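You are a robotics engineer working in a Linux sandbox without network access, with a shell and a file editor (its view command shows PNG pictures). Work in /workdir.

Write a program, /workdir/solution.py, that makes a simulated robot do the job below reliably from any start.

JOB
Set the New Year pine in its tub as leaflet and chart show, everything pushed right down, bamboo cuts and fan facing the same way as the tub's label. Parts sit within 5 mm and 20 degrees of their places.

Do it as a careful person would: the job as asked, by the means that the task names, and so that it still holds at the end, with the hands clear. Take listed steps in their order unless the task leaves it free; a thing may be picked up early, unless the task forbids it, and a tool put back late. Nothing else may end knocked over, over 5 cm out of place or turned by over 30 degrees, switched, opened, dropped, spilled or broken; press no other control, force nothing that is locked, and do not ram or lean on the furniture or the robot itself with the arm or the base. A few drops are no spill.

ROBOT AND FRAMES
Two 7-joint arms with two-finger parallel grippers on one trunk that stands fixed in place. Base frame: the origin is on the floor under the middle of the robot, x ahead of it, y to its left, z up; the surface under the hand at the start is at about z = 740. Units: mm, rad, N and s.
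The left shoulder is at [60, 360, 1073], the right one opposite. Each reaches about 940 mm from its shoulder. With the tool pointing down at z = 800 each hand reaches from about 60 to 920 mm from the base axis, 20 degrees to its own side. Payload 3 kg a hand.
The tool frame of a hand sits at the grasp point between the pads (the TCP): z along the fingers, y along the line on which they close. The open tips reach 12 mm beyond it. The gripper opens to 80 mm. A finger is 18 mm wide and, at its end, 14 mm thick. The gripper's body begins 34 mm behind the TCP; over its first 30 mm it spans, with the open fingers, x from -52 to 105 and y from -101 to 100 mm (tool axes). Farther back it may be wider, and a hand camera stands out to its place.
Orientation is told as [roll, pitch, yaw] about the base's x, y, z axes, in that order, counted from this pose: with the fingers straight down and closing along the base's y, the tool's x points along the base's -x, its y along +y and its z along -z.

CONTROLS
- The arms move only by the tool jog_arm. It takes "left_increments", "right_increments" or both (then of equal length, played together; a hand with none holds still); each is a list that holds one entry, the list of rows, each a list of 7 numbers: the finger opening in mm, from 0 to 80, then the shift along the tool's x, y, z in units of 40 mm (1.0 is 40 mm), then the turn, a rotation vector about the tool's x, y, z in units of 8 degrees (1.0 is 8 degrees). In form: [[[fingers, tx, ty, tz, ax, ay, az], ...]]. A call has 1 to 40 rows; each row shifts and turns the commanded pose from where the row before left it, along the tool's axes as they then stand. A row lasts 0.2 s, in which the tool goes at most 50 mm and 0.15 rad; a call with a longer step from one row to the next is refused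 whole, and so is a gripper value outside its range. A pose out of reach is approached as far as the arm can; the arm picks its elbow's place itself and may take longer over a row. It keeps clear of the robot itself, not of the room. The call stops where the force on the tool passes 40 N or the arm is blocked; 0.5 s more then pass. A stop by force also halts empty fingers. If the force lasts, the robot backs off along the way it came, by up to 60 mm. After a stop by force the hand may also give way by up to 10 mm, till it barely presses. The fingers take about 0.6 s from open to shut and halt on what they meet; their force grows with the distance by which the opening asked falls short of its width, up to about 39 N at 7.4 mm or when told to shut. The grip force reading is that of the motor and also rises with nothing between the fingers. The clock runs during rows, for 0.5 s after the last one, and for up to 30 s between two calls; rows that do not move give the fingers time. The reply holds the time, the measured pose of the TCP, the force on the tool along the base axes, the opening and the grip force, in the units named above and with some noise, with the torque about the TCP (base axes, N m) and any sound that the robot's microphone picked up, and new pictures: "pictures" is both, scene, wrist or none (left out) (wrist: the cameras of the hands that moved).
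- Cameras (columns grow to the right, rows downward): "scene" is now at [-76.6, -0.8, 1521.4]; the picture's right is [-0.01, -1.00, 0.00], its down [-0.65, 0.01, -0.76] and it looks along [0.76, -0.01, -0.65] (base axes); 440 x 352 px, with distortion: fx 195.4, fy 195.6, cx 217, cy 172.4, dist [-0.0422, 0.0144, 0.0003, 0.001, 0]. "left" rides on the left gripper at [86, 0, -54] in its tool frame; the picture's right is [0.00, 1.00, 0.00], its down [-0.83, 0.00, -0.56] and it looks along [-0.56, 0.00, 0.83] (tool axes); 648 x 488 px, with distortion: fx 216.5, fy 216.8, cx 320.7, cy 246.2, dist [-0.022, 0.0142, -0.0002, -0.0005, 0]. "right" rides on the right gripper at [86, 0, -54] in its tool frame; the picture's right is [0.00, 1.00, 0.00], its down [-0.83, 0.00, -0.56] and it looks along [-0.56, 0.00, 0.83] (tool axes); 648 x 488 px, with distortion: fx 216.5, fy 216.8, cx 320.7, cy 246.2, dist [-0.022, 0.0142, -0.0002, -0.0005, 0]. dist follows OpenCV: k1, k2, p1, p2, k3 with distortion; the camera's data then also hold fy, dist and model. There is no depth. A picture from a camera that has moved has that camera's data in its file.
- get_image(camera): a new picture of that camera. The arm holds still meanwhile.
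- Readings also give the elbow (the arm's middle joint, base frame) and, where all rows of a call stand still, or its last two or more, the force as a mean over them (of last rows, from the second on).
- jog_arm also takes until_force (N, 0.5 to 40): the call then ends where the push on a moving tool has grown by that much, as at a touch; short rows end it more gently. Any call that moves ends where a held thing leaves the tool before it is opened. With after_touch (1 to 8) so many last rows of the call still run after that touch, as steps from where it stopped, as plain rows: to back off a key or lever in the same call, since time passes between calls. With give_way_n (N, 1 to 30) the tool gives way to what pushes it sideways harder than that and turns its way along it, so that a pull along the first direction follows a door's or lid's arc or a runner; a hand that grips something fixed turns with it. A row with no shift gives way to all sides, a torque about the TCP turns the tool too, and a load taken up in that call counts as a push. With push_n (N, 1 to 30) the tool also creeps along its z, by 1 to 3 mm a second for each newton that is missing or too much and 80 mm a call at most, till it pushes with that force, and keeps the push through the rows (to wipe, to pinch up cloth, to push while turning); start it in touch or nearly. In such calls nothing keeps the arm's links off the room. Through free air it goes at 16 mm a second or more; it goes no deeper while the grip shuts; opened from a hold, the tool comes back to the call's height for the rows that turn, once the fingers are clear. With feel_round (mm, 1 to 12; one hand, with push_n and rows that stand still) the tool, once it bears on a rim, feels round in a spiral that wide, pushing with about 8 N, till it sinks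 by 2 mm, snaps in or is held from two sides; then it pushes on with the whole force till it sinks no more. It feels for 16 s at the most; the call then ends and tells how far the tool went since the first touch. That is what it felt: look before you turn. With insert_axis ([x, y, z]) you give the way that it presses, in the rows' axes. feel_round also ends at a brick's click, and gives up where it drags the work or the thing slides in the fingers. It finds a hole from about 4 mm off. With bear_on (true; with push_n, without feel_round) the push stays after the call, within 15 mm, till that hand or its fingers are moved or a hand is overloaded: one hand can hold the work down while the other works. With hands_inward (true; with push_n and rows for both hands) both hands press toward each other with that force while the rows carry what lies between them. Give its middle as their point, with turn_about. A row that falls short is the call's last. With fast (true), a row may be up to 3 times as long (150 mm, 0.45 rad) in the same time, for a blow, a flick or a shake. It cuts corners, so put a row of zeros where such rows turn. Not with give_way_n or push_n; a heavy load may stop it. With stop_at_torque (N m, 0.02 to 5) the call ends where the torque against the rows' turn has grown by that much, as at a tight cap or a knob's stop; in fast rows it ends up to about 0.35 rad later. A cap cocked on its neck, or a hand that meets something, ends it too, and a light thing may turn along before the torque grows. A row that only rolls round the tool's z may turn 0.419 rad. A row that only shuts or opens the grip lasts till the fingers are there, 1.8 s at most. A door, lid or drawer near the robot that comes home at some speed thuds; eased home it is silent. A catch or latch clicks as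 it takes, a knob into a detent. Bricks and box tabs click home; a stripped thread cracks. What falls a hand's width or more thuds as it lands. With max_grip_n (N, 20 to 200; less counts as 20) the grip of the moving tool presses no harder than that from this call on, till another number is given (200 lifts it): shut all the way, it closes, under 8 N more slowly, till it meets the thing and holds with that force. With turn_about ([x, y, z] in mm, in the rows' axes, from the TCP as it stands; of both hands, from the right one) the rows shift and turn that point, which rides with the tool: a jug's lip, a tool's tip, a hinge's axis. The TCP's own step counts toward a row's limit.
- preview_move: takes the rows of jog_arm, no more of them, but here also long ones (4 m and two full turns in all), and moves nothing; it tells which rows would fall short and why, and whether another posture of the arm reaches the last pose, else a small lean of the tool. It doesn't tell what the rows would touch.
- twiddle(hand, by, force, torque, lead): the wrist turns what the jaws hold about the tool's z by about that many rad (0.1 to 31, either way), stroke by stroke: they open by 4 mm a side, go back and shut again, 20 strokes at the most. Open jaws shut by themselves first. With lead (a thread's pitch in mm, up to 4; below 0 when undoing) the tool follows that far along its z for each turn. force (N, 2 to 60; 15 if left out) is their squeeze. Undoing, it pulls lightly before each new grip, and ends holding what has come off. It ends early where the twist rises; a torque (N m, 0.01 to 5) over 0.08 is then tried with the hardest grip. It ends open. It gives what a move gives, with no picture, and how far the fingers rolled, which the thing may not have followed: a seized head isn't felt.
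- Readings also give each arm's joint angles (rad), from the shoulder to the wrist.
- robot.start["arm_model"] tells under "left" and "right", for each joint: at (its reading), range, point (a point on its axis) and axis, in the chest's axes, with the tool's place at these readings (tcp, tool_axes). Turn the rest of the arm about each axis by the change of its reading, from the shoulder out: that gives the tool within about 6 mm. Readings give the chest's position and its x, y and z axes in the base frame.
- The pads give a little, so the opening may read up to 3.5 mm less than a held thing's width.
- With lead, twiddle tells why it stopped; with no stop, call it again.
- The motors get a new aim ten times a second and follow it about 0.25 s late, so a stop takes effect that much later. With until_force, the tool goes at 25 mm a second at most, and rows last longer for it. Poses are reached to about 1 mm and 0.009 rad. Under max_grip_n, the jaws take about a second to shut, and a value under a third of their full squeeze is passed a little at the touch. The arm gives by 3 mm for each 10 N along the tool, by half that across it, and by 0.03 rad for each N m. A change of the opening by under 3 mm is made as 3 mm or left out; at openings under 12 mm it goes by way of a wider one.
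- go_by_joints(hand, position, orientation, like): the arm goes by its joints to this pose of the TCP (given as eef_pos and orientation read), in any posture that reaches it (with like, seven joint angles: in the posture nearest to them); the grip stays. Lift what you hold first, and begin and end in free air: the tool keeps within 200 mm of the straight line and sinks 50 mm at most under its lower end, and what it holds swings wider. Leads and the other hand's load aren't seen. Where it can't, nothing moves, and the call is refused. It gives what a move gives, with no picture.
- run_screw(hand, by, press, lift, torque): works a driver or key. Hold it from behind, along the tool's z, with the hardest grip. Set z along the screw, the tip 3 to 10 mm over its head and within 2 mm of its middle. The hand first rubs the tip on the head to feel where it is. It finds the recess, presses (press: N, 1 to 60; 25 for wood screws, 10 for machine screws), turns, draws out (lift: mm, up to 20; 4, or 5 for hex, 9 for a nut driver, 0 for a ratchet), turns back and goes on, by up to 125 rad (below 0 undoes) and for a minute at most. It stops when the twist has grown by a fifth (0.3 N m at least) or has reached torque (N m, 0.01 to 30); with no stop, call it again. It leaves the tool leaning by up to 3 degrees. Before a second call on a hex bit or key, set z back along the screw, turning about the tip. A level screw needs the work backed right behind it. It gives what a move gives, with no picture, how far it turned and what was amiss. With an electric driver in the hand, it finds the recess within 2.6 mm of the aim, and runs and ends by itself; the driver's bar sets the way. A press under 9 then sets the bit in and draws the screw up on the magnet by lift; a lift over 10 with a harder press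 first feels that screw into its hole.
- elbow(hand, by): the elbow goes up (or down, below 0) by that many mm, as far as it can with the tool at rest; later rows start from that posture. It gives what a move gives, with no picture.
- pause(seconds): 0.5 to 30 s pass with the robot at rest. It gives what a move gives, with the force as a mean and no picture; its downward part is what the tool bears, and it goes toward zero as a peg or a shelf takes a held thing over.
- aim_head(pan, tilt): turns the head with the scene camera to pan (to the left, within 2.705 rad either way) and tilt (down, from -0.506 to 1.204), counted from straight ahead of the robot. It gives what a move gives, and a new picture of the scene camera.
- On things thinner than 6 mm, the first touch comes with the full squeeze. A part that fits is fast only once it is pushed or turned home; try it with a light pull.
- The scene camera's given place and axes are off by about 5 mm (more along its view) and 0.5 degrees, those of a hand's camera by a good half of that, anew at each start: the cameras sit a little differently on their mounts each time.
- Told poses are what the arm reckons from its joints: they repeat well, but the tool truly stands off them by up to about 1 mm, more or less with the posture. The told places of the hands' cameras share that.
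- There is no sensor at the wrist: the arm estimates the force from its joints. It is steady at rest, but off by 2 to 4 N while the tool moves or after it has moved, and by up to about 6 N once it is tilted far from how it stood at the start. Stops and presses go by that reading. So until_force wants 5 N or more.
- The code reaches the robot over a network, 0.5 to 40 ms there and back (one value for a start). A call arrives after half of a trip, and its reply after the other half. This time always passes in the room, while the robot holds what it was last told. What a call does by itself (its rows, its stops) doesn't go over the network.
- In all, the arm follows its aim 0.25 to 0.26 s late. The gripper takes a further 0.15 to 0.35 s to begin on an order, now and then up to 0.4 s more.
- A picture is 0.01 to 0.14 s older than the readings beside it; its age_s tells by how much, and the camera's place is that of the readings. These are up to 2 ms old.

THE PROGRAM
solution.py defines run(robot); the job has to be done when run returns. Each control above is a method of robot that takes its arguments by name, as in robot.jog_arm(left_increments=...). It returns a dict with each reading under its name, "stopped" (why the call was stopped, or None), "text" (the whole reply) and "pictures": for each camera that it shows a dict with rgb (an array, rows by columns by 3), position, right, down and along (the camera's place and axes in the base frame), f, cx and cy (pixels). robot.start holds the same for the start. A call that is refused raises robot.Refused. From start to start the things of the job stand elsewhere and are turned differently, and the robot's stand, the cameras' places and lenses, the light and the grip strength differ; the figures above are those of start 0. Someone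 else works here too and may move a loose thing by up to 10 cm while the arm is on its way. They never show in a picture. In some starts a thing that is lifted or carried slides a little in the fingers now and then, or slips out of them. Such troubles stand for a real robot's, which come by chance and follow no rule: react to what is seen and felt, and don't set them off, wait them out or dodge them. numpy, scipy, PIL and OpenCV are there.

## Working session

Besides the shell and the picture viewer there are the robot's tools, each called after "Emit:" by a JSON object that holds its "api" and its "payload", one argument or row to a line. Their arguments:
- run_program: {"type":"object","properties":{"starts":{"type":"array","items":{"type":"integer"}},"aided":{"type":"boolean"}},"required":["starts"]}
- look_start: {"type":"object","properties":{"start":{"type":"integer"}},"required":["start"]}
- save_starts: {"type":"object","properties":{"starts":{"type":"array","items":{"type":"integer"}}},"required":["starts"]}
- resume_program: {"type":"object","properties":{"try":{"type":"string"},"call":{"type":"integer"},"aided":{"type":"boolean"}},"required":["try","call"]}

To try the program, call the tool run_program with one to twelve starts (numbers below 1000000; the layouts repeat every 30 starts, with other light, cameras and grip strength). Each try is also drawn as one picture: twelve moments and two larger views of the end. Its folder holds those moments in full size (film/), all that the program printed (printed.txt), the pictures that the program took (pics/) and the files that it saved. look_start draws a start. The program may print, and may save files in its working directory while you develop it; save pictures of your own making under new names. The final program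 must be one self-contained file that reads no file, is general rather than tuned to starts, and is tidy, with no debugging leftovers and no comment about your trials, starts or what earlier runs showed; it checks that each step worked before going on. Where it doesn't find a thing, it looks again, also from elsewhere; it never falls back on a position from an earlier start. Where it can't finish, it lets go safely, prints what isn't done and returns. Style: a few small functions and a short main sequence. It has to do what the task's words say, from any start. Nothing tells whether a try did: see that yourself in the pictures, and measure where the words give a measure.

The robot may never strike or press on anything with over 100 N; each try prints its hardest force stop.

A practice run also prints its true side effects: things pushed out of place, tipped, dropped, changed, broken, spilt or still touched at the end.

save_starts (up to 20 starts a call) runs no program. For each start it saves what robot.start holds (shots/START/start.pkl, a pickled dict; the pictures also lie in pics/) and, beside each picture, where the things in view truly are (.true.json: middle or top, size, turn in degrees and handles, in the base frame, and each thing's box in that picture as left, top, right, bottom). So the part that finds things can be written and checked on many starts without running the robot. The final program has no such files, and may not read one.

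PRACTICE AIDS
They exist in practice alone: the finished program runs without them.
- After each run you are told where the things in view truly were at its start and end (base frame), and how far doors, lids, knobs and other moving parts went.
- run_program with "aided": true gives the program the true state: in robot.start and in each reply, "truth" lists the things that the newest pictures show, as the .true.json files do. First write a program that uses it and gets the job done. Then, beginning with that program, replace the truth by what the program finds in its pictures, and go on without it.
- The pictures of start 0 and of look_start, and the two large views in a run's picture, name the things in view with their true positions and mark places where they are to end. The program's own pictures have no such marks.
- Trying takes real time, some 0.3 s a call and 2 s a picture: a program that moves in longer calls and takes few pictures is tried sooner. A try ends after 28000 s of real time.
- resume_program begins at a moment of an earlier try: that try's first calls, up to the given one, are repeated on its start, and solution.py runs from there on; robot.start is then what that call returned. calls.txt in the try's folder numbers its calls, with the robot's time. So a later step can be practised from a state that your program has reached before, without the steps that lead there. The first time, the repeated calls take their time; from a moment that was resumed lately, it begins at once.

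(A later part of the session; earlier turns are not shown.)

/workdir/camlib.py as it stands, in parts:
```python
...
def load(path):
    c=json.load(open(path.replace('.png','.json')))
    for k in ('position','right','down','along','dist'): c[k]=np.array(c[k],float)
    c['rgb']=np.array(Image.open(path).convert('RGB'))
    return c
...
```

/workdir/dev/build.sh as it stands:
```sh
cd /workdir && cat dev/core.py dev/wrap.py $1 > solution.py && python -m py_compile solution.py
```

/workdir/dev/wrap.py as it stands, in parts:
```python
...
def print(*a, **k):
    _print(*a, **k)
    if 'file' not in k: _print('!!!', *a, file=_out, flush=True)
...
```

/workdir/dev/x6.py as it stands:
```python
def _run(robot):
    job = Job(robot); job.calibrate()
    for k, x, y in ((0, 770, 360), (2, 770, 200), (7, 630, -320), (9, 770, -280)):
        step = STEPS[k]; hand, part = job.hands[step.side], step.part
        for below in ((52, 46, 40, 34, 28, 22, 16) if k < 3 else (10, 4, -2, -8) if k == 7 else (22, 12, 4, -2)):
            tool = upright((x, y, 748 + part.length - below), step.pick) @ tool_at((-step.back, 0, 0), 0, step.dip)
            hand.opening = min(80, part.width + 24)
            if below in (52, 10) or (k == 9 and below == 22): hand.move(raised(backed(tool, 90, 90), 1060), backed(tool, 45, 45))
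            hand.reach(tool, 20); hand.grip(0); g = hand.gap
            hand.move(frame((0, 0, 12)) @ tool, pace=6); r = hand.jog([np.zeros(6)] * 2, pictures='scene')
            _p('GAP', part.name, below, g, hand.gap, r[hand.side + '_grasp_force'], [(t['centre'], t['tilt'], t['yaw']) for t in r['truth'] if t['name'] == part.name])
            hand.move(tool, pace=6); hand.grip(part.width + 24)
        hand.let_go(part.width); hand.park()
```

```bash
cd /workdir && tail -n 8 runs/025_*/dev.txt | cut -c1-200; python - <<'E'
import pickle
L=pickle.load(open('/workdir/runs/025_start12/log.pkl','rb'))[0]
for e in L:
    if 22<=e['n']: print(e['n'],e['clock'],e['left_eef_pos'],e['left_wrist_force'],e['left_finger_gap'],e['left_grasp_force'],e['stopped'],[(t['centre'],t['tilt'],t['yaw']) for t in e['truth'] if t['name']=='tall bamboo'])
E
```

```text
         ~~~~^^^^^^^^^^^^^^^
  File "solution.py", line 733, in _run
    hand.reach(tool, 20); hand.grip(0); g = hand.gap
    ~~~~~~~~~~^^^^^^^^^^
  File "solution.py", line 373, in reach
    raise OutOfReach(f'the {self.side} arm fell short')
<run_path>.OutOfReach: the left arm fell short

22 59.2 [469.8, 329.8, 1169.8] [1.7, 0.2, -0.2] 80.0 0.0 None [([770.0, 360.0, 898.0], 0, -90.0)]
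23 62.6 [722.6, 373.9, 1041.0] [2.0, 0.3, -1.7] 54.0 0.0 None [([770.0, 360.0, 898.0], 0, -90.0)]
24 65.5 [767.1, 359.4, 994.9] [1.2, 0.9, -0.7] 54.0 0.0 None [([770.0, 360.0, 898.0], 0, -90.0)]
25 67.1 [768.1, 359.6, 994.9] [0.9, 1.1, -2.1] 29.4 23.0 None [([769.0, 358.0, 898.0], 1, -90.0)]
26 68.2 [766.1, 360.7, 1008.9] [2.1, 0.9, -0.5] 29.2 22.7 None [([770.0, 359.0, 898.0], 1, -93.0)]
27 69.1 [766.1, 360.7, 1008.9] [1.5, 0.8, 0.2] 29.2 23.4 None [([770.0, 359.0, 898.0], 1, -93.0)]
28 70.2 [768.1, 361.7, 1007.5] [2.1, 2.2, 17.1] 29.0 22.8 None [([771.0, 359.0, 898.0], 0, -93.0)]
29 72.2 [768.6, 361.3, 1007.5] [3.0, 1.6, -1.2] 54.1 0.0 None [([770.0, 360.0, 898.0], 0, -93.0)]
30 73.8 [765.5, 360.5, 989.9] [1.9, 1.0, 0.7] 54.1 0.0 None [([771.0, 360.0, 898.0], 0, -93.0)]
```

```bash
cd /workdir && sed -i 's/hand.move(tool, pace=6); hand.grip(part.width + 24)/hand.grip(part.width + 24)/; s/hand.reach(tool, 20); hand.grip(0)/hand.move(tool, pace=20); hand.move(tool, pace=20); hand.grip(0)/' dev/x6.py && sh dev/build.sh dev/x6.py
```

```text
(no output)
```

Emit:
{"api": "run_program", "payload": {
  "starts": [0],
  "aided": true
}}

```text
start 0: the program ran to its end; ended at 106 s after 63 calls; force stops 0; side effects: kd tall is still touched; picture: runs/026_start0/film.png
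truly, at the start (base frame, mm): straw tub middle [756.0, -9.0, 790.0], turned -69.0 degrees; tall bamboo middle [770.0, 360.0, 898.0], turned -90.0 degrees; medium bamboo middle [770.0, 200.0, 873.0], turned -90.0 degrees; short bamboo middle [770.0, 280.0, 850.0], turned -90.0 degrees; pine sprig middle [772.0, -199.0, 851.0], turned -90.0 degrees; pine sprig middle [770.0, -358.0, 851.0], turned -90.0 degrees; gold fan middle [629.0, 220.0, 815.0], turned -90.0 degrees; plum blossom sprig middle [770.0, -280.0, 839.0], turned -90.0 degrees; red berry sprig middle [630.0, -220.0, 829.0], turned -90.0 degrees; purple rosette middle [630.0, -320.0, 796.0], turned -90.0 degrees
truly, at the end (base frame, mm): straw tub middle [756.0, -9.0, 790.0], turned -69.0 degrees; tall bamboo middle [777.0, 355.0, 899.0], turned -39.0 degrees; medium bamboo middle [770.0, 200.0, 873.0], turned -90.0 degrees; short bamboo middle [770.0, 280.0, 850.0], turned -90.0 degrees; pine sprig middle [772.0, -199.0, 851.0], turned -90.0 degrees; pine sprig middle [770.0, -358.0, 851.0], turned -90.0 degrees; gold fan middle [629.0, 220.0, 815.0], turned -90.0 degrees; plum blossom sprig middle [770.0, -280.0, 839.0], turned -90.0 degrees; red berry sprig middle [630.0, -220.0, 829.0], turned -90.0 degrees; purple rosette middle [630.0, -320.0, 796.0], turned -90.0 degrees; new year pine leaflet middle [1122.0, 248.0, 873.0], turned -87.0 degrees
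Traceback (most recent call last):
  File "solution.py", line 722, in run
    try: _run(_Proxy(robot))
         ~~~~^^^^^^^^^^^^^^^
  File "solution.py", line 734, in _run
    hand.move(frame((0, 0, 12)) @ tool, pace=6); r = hand.jog([np.zeros(6)] * 2, pictures='scene')
    ~~~~~~~~~^^^^^^^^^^^^^^^^^^^^^^^^^^^^^^^^^^
  File "solution.py", line 367, in move
    self.jog(self.steps(way, pace))
    ~~~~~~~~^^^^^^^^^^^^^^^^^^^^^^^
  File "solution.py", line 694, in _hjog
    r = _jog(self, steps, **k)
  File "solution.py", line 363, in jog
    raise Setback(f'the {self.side} arm was stopped ({reply["stopped"]})')
<run_path>.Setback: the left arm was stopped (stopped in row 2 (left hand): the held thing left the tool; the commanded pose is now the measured one)
```

```bash
cd /workdir && grep -hE "GAP|STOP" runs/026_*/dev.txt | cut -c1-150
```

```text
GAP tall bamboo 52 29.2 29.2 39.5 [([770.0, 359.0, 910.0], 0, -90.0)]
GAP tall bamboo 46 29.2 29.2 38.5 [([771.0, 359.0, 910.0], 0, -91.0)]
GAP tall bamboo 40 28.9 28.9 39.0 [([771.0, 360.0, 898.0], 0, -93.0)]
GAP tall bamboo 34 28.9 28.9 38.9 [([770.0, 360.0, 910.0], 0, -93.0)]
GAP tall bamboo 28 28.9 28.9 39.1 [([770.0, 359.0, 909.0], 0, -93.0)]
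GAP tall bamboo 22 28.6 28.6 39.2 [([770.0, 360.0, 909.0], 0, -93.0)]
    63 STOP stopped in row 2 (left hand): the held thing left the tool; the commanded pose is now the  [-0.7, 0.6, -0.5]
```

```bash
cd /workdir && wc -l dev/core.py && cat dev/core.py
```

```text
614 dev/core.py
"""Set up the New Year pine: find the tub and each part by camera, and plant the parts in the leaflet's order.

Poses are 4x4 matrices in the base frame, in mm; angles are in degrees. The tub's frame lies in the middle of its
top, with x pointing away from the label. A part's frame lies at its foot, with z up the part and x away from its face.
"""
from collections import namedtuple
from contextlib import suppress

import cv2
import numpy as np
from numpy.linalg import inv, norm
from scipy.ndimage import gaussian_filter, map_coordinates
from scipy.optimize import least_squares
from scipy.spatial.transform import Rotation

UP = np.array([0.0, 0.0, 1.0])
FINGERS_DOWN = np.diag([-1.0, 1.0, -1.0, 1.0])
TABLE, TUB_HEIGHT, TUB_RADIUS, HOLE_DEPTH = 740, 100, 82, 50
HOLDER_FLOOR, HOLDER_DEPTH = 8, 34
CARRY_HEIGHT = TABLE + 195  # of a part's foot, over the low parts in the front holders
TRIES = 5

# Postures at the waiting place, as joint angles.
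ELBOW_UP = [0.1, -0.8, 0, 2.7, 0.1, 0.6, -0.3]
SHOULDER_TURNED = [-0.7, -0.8, 0.7, 2.7, 1.2, 0.6, -1.1]  # leaves the shoulder room to head far across the table
ELBOW_OUT = [-1.87, 1.42, 2.3, 2.6, -1.2, 1.26, 0.64]  # lets the wrist hold the fingers flat, low and near the body

# The chart: x, y and radius of each hole in the tub's frame. The fan's hole is a slot.
HOLES = {'tall': (46, 0, 15.6), 'medium': (12, 18.5, 15.6), 'short': (12, -18.5, 15.6),
         'left pine': (20, 59, 6.6), 'right pine': (20, -59, 6.6), 'fan': (-16, 0, 0),
         'rosette': (-56, 0, 6.6), 'berry': (-28, -52, 6.6), 'plum': (-28, 52, 6.6)}

# Colours as log(green / red), log(blue / green) and log(green).
COLOURS = {'cane': (0.3, -0.9, 4.6), 'cut': (-0.05, -0.12, 5.3), 'stem': (0.17, -0.5, 3.6), 'needles': (0.1, -0.2, 2.9),
           'pink': (-0.35, 0.05, 4.9), 'red': (-1.45, -0.2, 3.35), 'purple': (-0.72, 0.5, 3.5), 'gold': (-0.28, -0.9, 4.9)}

# width: where it is gripped; shaft: length of its plain lower end; mix: weights of red, green and blue in which that
# end looks dark; bands: colour, lower and upper height and half width of the stretches by which the part is known.
Part = namedtuple('Part', 'name length width shaft radius tip mix bands')


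def bamboo(name, length):
    return Part(name, length, 30, length - 60, 14.5, (3, 0.8, 0.8), (1, -0.5, 0),
                [('cane', 60, 100, 15), ('cane', length - 82, length - 64, 15), ('cut', length - 44, length - 22, 0)])


def sprig(name, length, width, shaft, *crown):
    return Part(name, length, width, shaft, 6, (7, 0.45, 0.45), (1, 0, 0), [('stem', 42, shaft - 10, 6), (*crown, width / 2)])


PINE = sprig('pine sprig', 205, 40, 84, 'needles', 115, 185)
FAN = Part('gold fan', 134, 12, 88, 0, (4, 0.3, 0.95), (0, 1, 0), [('red', 56, 86, 6), ('gold', 96, 104, 12)])

# The hand takes the part `below` its top and `back` from its axis, with the fingers `dip` under the level. To clear the
# neighbours it heads `pick` to the left of the part's x and `place` to the left of the tub's x, and it looks at the hole
# from `aside` to the left. The part comes out of a holder, or out of the tub's hole `source`.
Step = namedtuple('Step', 'part side hole below back dip pick place aside posture source', defaults=[ELBOW_UP, None])
STEPS = [Step(bamboo('tall bamboo', 300), 'left', 'tall', 52, 3, 57, -15, -15, 45),
         Step(bamboo('short bamboo', 205), 'left', 'short', 54, 4, 48, -8, -8, -45),
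         Step(bamboo('medium bamboo', 250), 'left', 'medium', 50, 3, 52, -30, -30, 45),
         Step(PINE, 'right', 'right pine', 22, 3, 47, 43, 53, 45),
         # Only the left hand can set the left pine; the right hand passes it over by way of a free hole.
         Step(PINE, 'right', 'rosette', 22, 3, 50, -5, 20, -45),
         Step(PINE, 'left', 'left pine', 22, 3, 47, -25, -56, -45, SHOULDER_TURNED, source='rosette'),
         Step(FAN, 'left', 'fan', 60, 6, 45, 0, 0, 45, ELBOW_OUT),
         Step(sprig('purple rosette', 97, 48, 66, 'purple', 86, 100), 'right', 'rosette', 10, 2, 60, 18, 8, -45),
         Step(sprig('red berry sprig', 163, 34, 84, 'red', 108, 152), 'right', 'berry', 22, 2, 58, 16, 24, -45),
         Step(sprig('plum blossom sprig', 183, 35, 84, 'pink', 105, 168), 'right', 'plum', 22, 2, 50, 5, 12, 45)]


class Setback(Exception):
    """A step did not work."""


class OutOfReach(Setback):
    """The arm could not get there in its present posture."""


# ---------------------------------------------------------------- poses

def frame(position=(0, 0, 0), turn=(0, 0, 0)):
    pose = np.eye(4)
    pose[:3, :3], pose[:3, 3] = Rotation.from_rotvec(turn, degrees=True).as_matrix(), position
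    return pose


def upright(position, yaw):
    return frame(position, (0, 0, yaw))


def tool_at(position, yaw, dip):
    return upright(position, yaw) @ frame(turn=(0, dip - 90, 0)) @ FINGERS_DOWN


def placed(pose, points):
    return np.asarray(points) @ pose[:3, :3].T + pose[:3, 3]


def unit(vectors):
    return vectors / norm(vectors, axis=-1, keepdims=True)


def backed(tool, back, up, left=0):
    """The tool's pose shifted against its heading, upward and to its left."""
    ahead = unit(tool[:3, 2] * [1, 1, 0])
    return frame(up * UP - back * ahead + left * np.cross(UP, ahead)) @ tool


def raised(pose, height):
    return frame(max(height - pose[2, 3], 0) * UP) @ pose


def drawn_in(pose, x):
    return frame((min(x - pose[0, 3], 0), 0, 0)) @ pose


# ---------------------------------------------------------------- pictures

class View:
    """A picture and the pose of the camera that took it."""

    def __init__(self, picture, pose):
        self.rgb, self.pose = np.asarray(picture['rgb'], np.float32), pose
        self.focal = np.array([picture['f'], picture.get('fy', picture['f'])])
        self.centre = np.array([picture['cx'], picture['cy']])
        self.dist = picture.get('dist', [0] * 5)

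    def project(self, points, remount=np.eye(4)):
        seen = placed(inv(self.pose @ remount), points)
        x, y = np.moveaxis(seen[..., :2] / np.maximum(seen[..., 2:], 1), -1, 0)
        k1, k2, p1, p2, k3 = self.dist
        r2 = np.minimum(x * x + y * y, 4)
        gain = 1 + r2 * (k1 + r2 * (k2 + r2 * k3))
        return np.stack([x * gain + 2 * p1 * x * y + p2 * (r2 + 2 * x * x),
                         y * gain + 2 * p2 * x * y + p1 * (r2 + 2 * y * y)], -1) * self.focal + self.centre

    def tones(self):
        red, green, blue = np.moveaxis(np.log(gaussian_filter(self.rgb, (0.7, 0.7, 0)) + 12), -1, 0)
        return np.stack([green - red, blue - green, green], -1)

    def likeness(self, colour):
        return np.exp(-0.5 * (((self.tones() - COLOURS[colour]) / (0.27, 0.27, 0.7)) ** 2).sum(-1))


def sample(image, pixels, outside=0.0):
    return map_coordinates(image, [pixels[..., 1], pixels[..., 0]], order=1, cval=outside)


def find_edges(image, pixels, outward, reach):
    """The strongest step from dark to light within reach of each pixel, and how far it is to be trusted."""
    steps = np.arange(-reach - 1, reach + 1.01, 0.25)
    lines = pixels[:, None] + steps[:, None] * outward[:, None]
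    profile = np.mean([sample(image, lines + k * outward[:, None, ::-1] * [1, -1], np.nan) for k in (-1, 0, 1)], 0)
    rise, steps = np.nan_to_num(profile[:, 8:] - profile[:, :-8]), steps[4:-4]
    peak, top = steps[rise.argmax(1)], rise.max(1)
    weight = np.clip(rise - 0.6 * top[:, None], 0, None) * (np.abs(steps - peak[:, None]) <= 1.5) + 1e-9
    found = pixels + (weight @ steps / weight.sum(1))[:, None] * outward
    return found, ((top > 4) & (np.abs(peak) < reach)) * np.minimum(top / 15, 1)


def fit_outlines(outlines, images, spread, reaches):
    """The correction x that lays the outlines of something dark on the images' edges, and the share that fits in each.

    outlines(x) gives, for each image, pairs of pixels that point clockwise round the dark area. spread is x's likely size.
    """
    count, spread = len(spread), np.r_[spread, [0.7] * len(images)]  # blur lets an outline swell or shrink a little
    x = 0 * spread
    for reach in reaches:
        marks = []
        for image, (pixels, onward) in zip(images, outlines(x[:count])):
            outward = unit(onward - pixels)[:, ::-1] * [1, -1]
< truncated lines 213-354 >
...ht under it.
        rim = np.array([(-15 * np.cos(a), 15 * np.sin(a), part.length - 31 - 24 * np.cos(a)) for a in np.linspace(-1.2, 1.2, 25)])
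        green = [view.likeness('cane') for view in views]
        levels = np.array([seen(green, rim + z * UP).mean((0, 2)) for z in range(-10, 11)])
        score = np.max([levels[k - 4:k].sum(0) - levels[k + 1:k + 5].sum(0) for k in range(4, 17)], 0)
    return poses[score.argmax()]


# ---------------------------------------------------------------- the hands

class Hand:
    """One arm with its gripper and camera."""

    def __init__(self, robot, side):
        self.robot, self.side, self.sign = robot, side, 1 if side == 'left' else -1
        self.opening, self.bias = 80, np.zeros(3)
        self.held = None  # the pose of the part in the tool's frame
        self.read(robot.start)
        picture, camera = robot.start['pictures'][side], np.eye(4)
        camera[:3, :3] = Rotation.from_matrix(np.transpose([picture[k] for k in ('right', 'down', 'along')])).as_matrix()
        camera[:3, 3] = picture['position']
        self.mount = inv(self.pose) @ camera

    def read(self, reply):
        turn = Rotation.from_euler('xyz', reply[self.side + '_orientation']).as_rotvec(degrees=True)
        self.pose = frame(reply[self.side + '_eef_pos'] + self.bias, turn) @ FINGERS_DOWN
        self.gap = reply[self.side + '_finger_gap']
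        empty = self.gap < 5 or reply[self.side + '_grasp_force'] < 3 or 'left the tool' in (reply.get('stopped') or '')
        if self.held is not None and empty:
            self.held = None
            raise Setback('it slipped out of the fingers')
        return reply

    def steps(self, way, pace):
        """Shifts and turns, in the units of a row, that go straight from pose to pose at `pace` mm a row."""
        steps = []
        for start, end in zip((self.pose, *way), way):
            change = inv(start) @ end
            shift, turn = change[:3, 3], Rotation.from_matrix(change[:3, :3]).as_rotvec(degrees=True)
            count = int(max(norm(shift), 5.5 * norm(turn)) / pace) + 1
            steps += [(*shift @ frame(turn=turn * k / count)[:3, :3] / count / 40, *turn / count / 8) for k in range(count)]
        return steps

    def jog(self, steps, **options):
        rows = [[float(number) for number in (self.opening, *step)] for step in steps]
        for k in range(0, len(rows), 40):
            reply = self.read(self.robot.jog_arm(**{self.side + '_increments': [rows[k:k + 40]]}, **options))
            if reply['stopped']:
                break
        if reply['stopped'] and 'until_force' not in options:
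            raise Setback(f'the {self.side} arm was stopped ({reply["stopped"]})')
        return reply

    def move(self, *way, pace=40):
        self.jog(self.steps(way, pace))

    def reach(self, pose, pace):
        """Come to rest at the pose."""
        self.jog(self.steps([pose], pace) + [np.zeros(6)] * 4)
        if norm((self.pose - pose)[:3, 3]) > 4:
            raise OutOfReach(f'the {self.side} arm fell short')

    def feel(self, *way, pace, force):
        """Go along the way till the push grows by that force, and tell whether it did."""
        return bool(self.jog(self.steps(way, pace), until_force=force)['stopped'])

    def look(self, *way):
        """A view from the end of the way, once the arm has come to rest."""
        reply = self.jog(self.steps(way, 40) + [np.zeros(6)] * 5, pictures='wrist')
        return View(reply['pictures'][self.side], self.pose @ self.mount)

    def grip(self, opening):
        self.opening, self.held = min(opening, 80), None
        self.jog([np.zeros(6)])

    def camera_at(self, position, yaw, dip):
        return tool_at(position, yaw, dip) @ frame(-self.mount[:3, 3])

    def carrying(self, *way):
        """The tool's poses that put the held part at these."""
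        return [pose @ inv(self.held) for pose in way]

    def park(self, posture=ELBOW_UP):
        """Wait high and to the side, and undo any twist that the arm has gathered."""
        pose = tool_at((470, 330 * self.sign, 1170), -15 * self.sign, 55)
        self.move(frame((*pose[:2, 3] - self.pose[:2, 3], 0)) @ raised(self.pose, 1120))
        position, angles = pose[:3, 3].tolist(), Rotation.from_matrix((pose @ FINGERS_DOWN)[:3, :3]).as_euler('xyz').tolist()
        for _ in range(2):
            with suppress(self.robot.Refused):
                return self.read(self.robot.go_by_joints(hand=self.side, position=position, orientation=angles, like=posture))
            self.move(pose)

    def survey(self, y, height, attempt):
        """Three views of the table about that y; each attempt takes them from other places."""
        x, y, z = 450 - 20 * (attempt % 3), y + 12 * (attempt % 2), height + 30 * (attempt % 3)
        return [self.look(self.camera_at((x, y + shift, z), -shift / 8, 60)) for shift in self.sign * np.array([100, 0, -100])]

    def insert(self, seat, depth):
        """Feel the held part into the hole over that seat and push it down. Tells whether it met the bottom."""
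        def at(height, nudge=(0, 0)):
            return seat @ frame((*nudge, depth + height)) @ inv(self.held)

        def sunk():
            return depth - (inv(seat) @ self.pose @ self.held)[2, 3]

        self.move(at(20), pace=25)
        for nudge in ((0, 0), (1.5, 0), (-1.5, 0), (0, 1.5), (0, -1.5)):
            self.reach(at(7, nudge), pace=10)
            self.feel(at(5, nudge), at(-14, nudge), pace=1.2, force=6)
            for force, leeway in ((8, 3), (16, 10)) if sunk() > 8 else ():
                if self.feel(frame((0, 0, sunk() - depth - 14)) @ self.pose, pace=4, force=force) and sunk() > depth - leeway:
                    return True
            self.move(frame((0, 0, sunk() + 7)) @ self.pose, pace=10)
        return False

    def draw_back(self):
        self.move(backed(self.pose, 0, 15), backed(self.pose, 70, 55), pace=25)

    def let_go(self, width):
        """Open the fingers and draw them off along themselves, then back and up."""
        self.grip(width + 16)
        clear = self.pose @ frame((0, 0, -60))
        self.move(clear, pace=20)
        self.move(raised(backed(clear, 70, 30), 1060))


# ---------------------------------------------------------------- the job

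class Job:
    def __init__(self, robot):
        self.hands = {side: Hand(robot, side) for side in ('left', 'right')}
        self.tub, self.planted, self.origin = None, {}, None

    def hands_for(self, step):
        """The hand that does the step, and the other one."""
        return sorted(self.hands.values(), key=lambda hand: hand.side != step.side)

    def seat(self, hole, yaw=0):
        return self.tub @ upright((*HOLES[hole][:2], -HOLE_DEPTH), yaw)

    def stands(self, hand, part, hole):
        """Whether that hand's camera sees the part standing in the hole."""
        return resemblance([hand.look()], part, self.seat(hole)[None, :3, 3], in_tub=True)[0] > 0.15

    def calibrate(self):
        """Find the tub, learn from it how each camera sits on its hand, and make the two arms agree on its place."""
        hands = self.hands.values()
        for hand in hands:
            hand.move(raised(hand.pose, 1120))
            hand.park()
        for attempt in range(TRIES):
            middle = spot_tub([hand.look() for hand in hands], TABLE + TUB_HEIGHT, {})[:3, 3]
            tubs, remounts, shares = zip(*(self.circle_tub(hand, middle + 8 * attempt * UP) for hand in hands))
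            if np.min(shares) > 0.7 and norm((tubs[0] - tubs[1])[:3, 3]) < 5:
                self.tub = tubs[0]
                for hand, tub, remount in zip(hands, tubs, remounts):
                    hand.mount, hand.bias = hand.mount @ remount, (self.tub - tub)[:3, 3]
                    hand.pose = frame(hand.bias) @ hand.pose
                return
        raise Setback('the tub was not found')

    def circle_tub(self, hand, middle):
        views = [hand.look(hand.camera_at(placed(upright(middle, yaw * hand.sign), (-back, 0, up)), yaw * hand.sign, dip))
                 for yaw, dip, back, up in ((-50, 55, 130, 175), (-25, 88, 110, 190), (30, 55, 130, 175), (0, 45, 200, 130))]
        hand.move(raised(hand.pose, 1100))
        hand.park()
        guess = spot_tub(views, TABLE + TUB_HEIGHT, {})
        return fit_tub(views, guess, HOLES, (20, 20, 20, 10, 6, 6, 10, 0.6, 0.6, 0.6), (10, 5, 2.5, 2))

    def refind_tub(self, step, attempt):
        hand, other = self.hands_for(step)
        hand.park(step.posture)
        views = other.survey(0, 1100, attempt)
        other.park()
        self.tub = spot_tub(views, self.tub[2, 3], self.planted)

    def find(self, step, attempt):
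        """The rough pose of the step's part, and the depth to which it is sunk."""
        hand = self.hands[step.side]
        if step.source:
            if attempt:
                self.refind_tub(step, attempt)
            return self.seat(step.source), HOLE_DEPTH
        foot = spot_part(hand.survey(280 * hand.sign, TABLE + step.part.length + 165, attempt), step.part, self.tub, hand.sign)
        hand.move(raised(hand.pose, 1080))
        if foot is None:
            raise Setback('it was not found')
        return upright(foot, 0), HOLDER_DEPTH

    def pick(self, step, attempt):
        """Look at the part from close by, grip it and draw it out of its hole."""
        hand, part = self.hands[step.side], step.part
        pose, depth = self.find(step, attempt)
        grasp = upright((0, 0, part.length - step.below), step.pick) @ tool_at((-step.back, 0, 0), 0, step.dip)
        if step.posture is not ELBOW_UP:
            hand.park(step.posture)
        hand.move(raised(backed(pose @ grasp, 90, 90), 1060))
        views = [hand.look(backed(pose @ grasp, 70, 90, left)) for left in (-55, 55)]
        pose, shares = fit_shaft(views, part, pose, (depth + 6, part.shaft), depth, (8, 8, 0.01, 1, 1))
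        if shares.min() < 0.4:
            raise Setback('it is not where it was seen')
        pose = faced(views, part, pose)
        hand.opening = min(part.width + 24, 80)
        hand.move(backed(pose @ grasp, 70, 90), backed(pose @ grasp, 45, 45))
        hand.reach(pose @ grasp, pace=20)
        hand.grip(0)
        if abs(hand.gap - part.width) > 7:
            raise Setback('the fingers did not close on it')
        hand.held, self.origin = inv(hand.pose) @ pose, (pose, depth)
        hand.move(*hand.carrying(pose @ frame((0, 0, depth + 8))), pace=15)

    def measure(self, step, attempt):
        """Hold the part over the table's front, where both cameras see its foot, and measure how it sits in the fingers."""
        (hand, other), part = self.hands_for(step), step.part
        spot = np.array([545, 150 * hand.sign, TABLE + 30])
        lean = frame(turn=(0, 60 - step.dip, 0)) @ upright((0, 0, 0), -step.pick)  # spares the wrist, so near the body
        high, over = raised(hand.pose @ hand.held, CARRY_HEIGHT), frame(spot + 125 * UP) @ lean
        view = hand.look(*hand.carrying(high, raised(over, CARRY_HEIGHT), frame(spot) @ lean))
        yaw = (70 - 8 * attempt) * hand.sign
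        side_view = other.look(other.camera_at(placed(upright(spot, yaw), (-260, 0, 170)), yaw, 55))
        other.park()
        pose, shares = fit_shaft([view, side_view], part, hand.pose @ hand.held, (0, min(part.shaft - 20, 80)),
                                 part.length - step.below, (1, 1, 4, 1.5, 1.5))
        if shares.min() > 0.4:
            hand.held = inv(hand.pose) @ pose
        hand.move(*hand.carrying(over))
        return shares.min() > 0.4

    def aim(self, step):
        """Bring the part up to its hole, and tell whether the camera finds the hole near where it is expected."""
        hand, seat = self.hands[step.side], self.seat(step.hole, step.place - step.pick)
        ready = backed(frame(HOLE_DEPTH * UP) @ seat @ inv(hand.held), 70, 60, step.aside)
        view = hand.look(drawn_in(ready, 560), ready)
        tub, _, _ = fit_tub([view], self.tub, [hole for hole in HOLES if hole not in self.planted], (2, 2, 0.01, 0.3), (8, 4, 2))
        tub, _, (share,) = fit_tub([view], tub, [step.hole], (2, 2, 0.01, 0.01), (2.5, 2))
        if share > 0.75:
            self.tub = tub
        return share > 0.75

    def deliver(self, step):
        """Put the held part on the bottom of its hole. Someone may have moved the tub meanwhile."""
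        hand, other = self.hands_for(step)
        for attempt in range(TRIES):
            if not self.measure(step, attempt):
                continue
            if attempt or 'tall' in self.planted and not self.stands(other, self.planted['tall'], 'tall'):
                self.refind_tub(step, attempt)
            if self.aim(step):
                if hand.insert(self.seat(step.hole, step.place - step.pick), HOLE_DEPTH):
                    return
                hand.draw_back()
        raise Setback('it did not go into its hole')

    def plant(self, step, attempt):
        hand = self.hands[step.side]
        self.pick(step, attempt)
        self.deliver(step)
        hand.let_go(step.part.width)
        seen = self.stands(hand, step.part, step.hole)
        hand.park()
        if not (seen or self.stands(hand, step.part, step.hole)):
            raise Setback('it does not stand in its hole')
        self.planted[step.hole] = step.part
        self.planted.pop(step.source, None)

    def recover(self, step):
        """Put a part that is still held back where it came from, and clear both hands."""
        hand, other = self.hands_for(step)
        with suppress(Setback):
            if hand.held is not None:
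                seat, depth = self.origin
                hand.move(*hand.carrying(raised(hand.pose @ hand.held, CARRY_HEIGHT)))
                hand.park(step.posture)
                hand.move(*hand.carrying(drawn_in(raised(seat, CARRY_HEIGHT), 560), raised(seat, CARRY_HEIGHT)))
                hand.insert(seat, depth)
        hand.let_go(step.part.width + 8)
        hand.park()
        other.park()

    def carry_out(self, step):
        for attempt in range(TRIES):
            try:
                return self.plant(step, attempt)
            except Setback as setback:
                print(f'The {step.part.name} needs another try: {setback}.')
                self.recover(step)
                if isinstance(setback, OutOfReach):
                    step = step._replace(posture=ELBOW_UP if step.posture is ELBOW_OUT else ELBOW_OUT)
        raise Setback(f'no try with the {step.part.name} worked')


def run(robot):
    job, to_do = Job(robot), list(STEPS)
    try:
        job.calibrate()
        while to_do:
            job.carry_out(to_do[0])
            del to_do[0]
    except (Setback, robot.Refused) as reason:
        print(f'Stopped: {reason}. Not planted: {", ".join(dict.fromkeys(step.part.name for step in to_do))}.')
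    else:
        print('The New Year pine is set up.')
```

```bash
cd /workdir && cat dev/wrap.py dev/build.sh dev/sum.py && ls runs | tail -30
```

```text
# ======================= dev wrapper
import pickle, time, traceback
np.set_printoptions(suppress=True, precision=2, linewidth=220)
_LOG, _EV, _S = [], [], dict(n=0, pics=0, step=None, truth={})
_out = open('dev.txt', 'w')
def _p(*a): print(*a, file=_out, flush=True)
class _Proxy:
    def __init__(s, robot): s._r, s.start, s.Refused = robot, robot.start, robot.Refused; s._note('start', {}, robot.start)
    def _note(s, name, kw, r):
        T = r.get('truth') or []
        for t in T: _S['truth'][t['name']] = t
        _S['pines'] = [t for t in T if t['name'] == 'pine sprig'] or _S.get('pines')
        _LOG.append(dict(n=_S['n'], call=name, step=_S['step'], truth=T, **{k: v for k, v in r.items() if k.startswith(('left_', 'right_', 'clock', 'stopped'))}))
        side = 'left' if 'left_increments' in kw else 'right'
        if r.get('stopped') and 'as much as was asked' not in r['stopped']: _p('   ', _S['n'], 'STOP', r['stopped'][:90], r.get(side + '_wrist_force'))
        for l in r.get('text', '').split('\n'):
            if 'sound' in l.lower() or 'heard' in l.lower() or 'thud' in l.lower(): _p('   ', _S['n'], 'SOUND', l)
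    def __getattr__(s, name):
        def call(**kw):
            _S['n'] += 1
            try: r = getattr(s._r, name)(**kw)
            except s.Refused as e: _p('   ', _S['n'], 'REFUSED', name, e); raise
            _S['pics'] += len(r.get('pictures') or {})
            if name != 'preview_move': s._note(name, kw, r)
            else:
                _S.pop('way', None)
                if 'every row' not in r['text']: _p('   ', _S['n'], 'PREVIEW', r['text'][:200])
            return r
        return call
_init = View.__init__
def _vinit(self, picture, pose): _init(self, picture, pose); self.n = _S['pics']
View.__init__ = _vinit
def _pack(a):
    if isinstance(a, View): return dict(view=a.n, pose=a.pose, focal=a.focal, centre=a.centre, dist=a.dist)
    if isinstance(a, (Part, Step)): return dict(kind=type(a).__name__, name=a.name if isinstance(a, Part) else _S['step'])
    if isinstance(a, dict): return dict(kind='dict', items={k: _pack(v) for k, v in a.items()})
    if isinstance(a, (list, tuple)): return [_pack(b) for b in a]
    if isinstance(a, np.ndarray) and a.size > 1000: return None
    return a
def _true(part, near):
    if not _S['truth']: return None
    L = _S['pines'] if part is PINE else [_S['truth'].get(part.name)]
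    return min(L, key=lambda t: norm(t['centre'] - near)) if L and L[0] else None
def _yaw(p): return np.degrees(np.arctan2(p[1, 0], p[0, 0]))
def _cmp(part, pose):
    c = placed(pose, (0, 0, part.length / 2)); t = _true(part, c)
    s = f'foot {pose[:3,3]} lean {np.degrees(pose[:2,2])} yaw {_yaw(pose):.1f}'
    return s + (f" | mid-true {c-t['centre']} tilt {t['tilt']} yaw {t['yaw']+90}" if t else '')
def _tub(p):
    t = _S['truth'].get('straw tub')
    return np.r_[p[:3, 3], _yaw(p)] - (np.r_[t['centre'][:2], 840, t['yaw'] + 90] if t else 0)
def _spy(name, show, owner=None):
    f = getattr(owner, name) if owner else globals()[name]
    def g(*a, **k):
        t0 = time.process_time(); r = f(*a, **k)
        if not owner: _EV.append(dict(f=name, n=_S['n'], step=_S['step'], args=_pack(a), kw=k, result=_pack(r), truth=dict(_S['truth']), pines=_S.get('pines')))
        s = show(r, *a)
        if s is not None: _p('   ', _S['n'], name, s, f'({time.process_time()-t0:.1f}s)' if time.process_time() - t0 > 1.5 and not owner else '')
        return r
    setattr(owner, name, g) if owner else globals().__setitem__(name, g)
_spy('spot_tub', lambda r, *a: _tub(r))
_spy('fit_tub', lambda r, *a: f'{_tub(r[0])} {r[2]} ' + (f'{r[1][:3,3]}' if len(a[3]) > 4 else f'{len(a[2])} holes'))
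_spy('spot_part', lambda r, *a: r if r is not None else 'None')
_spy('resemblance', lambda r, *a: f'{r.max():.2f}')
_spy('fit_shaft', lambda r, *a: f'{_cmp(a[1], r[0])} {r[1]}')
_spy('faced', lambda r, *a: f'{_yaw(r):.1f}' if a[1].radius != 6 else None)
def _held(r, job, step, *a):
    hand = job.hands[step.side]; nominal = upright((0, 0, step.part.length - step.below), step.pick) @ tool_at((-step.back, 0, 0), 0, step.dip)
    d = upright((0, 0, 0), -step.pick) @ nominal @ hand.held
    return f'foot off {d[:3,3]} lean {np.degrees(d[:2,2])} gap {hand.gap}'
_spy('pick', _held, Job); _spy('measure', _held, Job); _spy('refind_tub', lambda r, *a: 'REFIND', Job)
_steps, _jog = Hand.steps, Hand.jog
def _hsteps(self, way, pace):
    _S['way'] = way; return _steps(self, way, pace)
Hand.steps = _hsteps
def _hjog(self, steps, **k):
    way = _S.pop('way', None)
    r = _jog(self, steps, **k)
    if way and not r['stopped'] and 'until_force' not in k and norm((self.pose - way[-1])[:3, 3]) > 3: _p('   ', _S['n'], 'SHORT', self.side, (self.pose - way[-1])[:3, 3], way[-1][:3, 3], r[self.side + '_joint angles'])
    if _S.get('ins'):
        d = inv(_S['ins'][0]) @ self.pose @ self.held
        _p('   ', _S['n'], 'touch' if r['stopped'] else 'free', d[:3, 3], np.degrees(d[:2, 2]), _LOG[-1][self.side + '_wrist_force'])
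    return r
Hand.jog = _hjog
_insert = Hand.insert
def _jinsert(self, *a):
    _S['ins'] = a
    try: return _insert(self, *a)
    finally: _S['ins'] = None
Hand.insert = _jinsert
_carry = Job.carry_out
def _jcarry(self, step):
    _S['step'] = STEPS.index(step); _p('=====', _S['step'], step.part.name, step.side, _LOG[-1].get('clock'))
    r = _carry(self, step); t = _S['truth'].get('straw tub')
    if t:
        seat = placed(upright((*t['centre'][:2], 790), t['yaw'] + 90), (*HOLES[step.hole][:2], step.part.length / 2)); q = _true(step.part, seat)
        _p('    END', q['centre'] - seat, 'tilt', q['tilt'], 'yaw', q['yaw'] - t['yaw'], q['foot_top_z'], 'tub', t['centre'][:2], t['yaw'] + 90)
    return r
Job.carry_out = _jcarry
_print = print
def print(*a, **k):
    _print(*a, **k)
    if 'file' not in k: _print('!!!', *a, file=_out, flush=True)
_run = run
def run(robot):
    try: _run(_Proxy(robot))
    except Exception: print(traceback.format_exc()[-900:])
    finally: pickle.dump((_LOG, _EV), open('log.pkl', 'wb'))
cd /workdir && cat dev/core.py dev/wrap.py $1 > solution.py && python -m py_compile solution.py
import sys,re,numpy as np
for run in sys.argv[1:]:
    T=open(run+'/dev.txt').read().split('\n'); E=[];R=[];S=[];tc=[];F=[]
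    for l in T:
        if l.startswith('====='): tc.append(0)
        m=re.match(r'\s+END \[(.*?)\] tilt (\d+) yaw (\S+) \[(\S+),',l)
        if m: E.append(f"{np.linalg.norm([float(x) for x in m[1].split()]):.1f}"+(f"/y{float(m[3]):.0f}" if len(E) in (0,1,2,6) and abs(float(m[3]))>4 else '')+('' if 788<float(m[4])<791 else '/z'+m[4]))
        if ' resemblance ' in l: R.append(float(l.split()[2]))
        if ' touch ' in l and tc: tc[-1]+=1
        m=re.search(r'fit_shaft.*\[([\d. ]+)\] *$',l)
        if m: F.append(min(float(x) for x in m[1].split()))
        if re.search('STOP|REFUSED|REFIND|SOUND|!!!',l) and 'set up' not in l: S.append(l.strip()[:100])
        m=re.search(r'SHORT \w+ \[(.*?)\]',l)
        if m and np.linalg.norm([float(x) for x in m[1].split()])>6: S.append(l.strip()[:130])
    print(run[5:],*E,'| res',min(R),'fit',min(F),'touch',''.join(map(str,tc)))
    for s in S: print('     ',s)
019_start9
020_start31
020_start48
021_start35
022_start34
022_start36
022_start38
022_start40
022_start41
022_start43
022_start45
022_start47
023_start60
023_start61
023_start62
023_start63
023_start67
023_start69
023_start72
023_start73
023_start74
023_start76
023_start78
023_start79
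024_start90
024_start91
024_start92
024_start93
025_start12
026_start0
```

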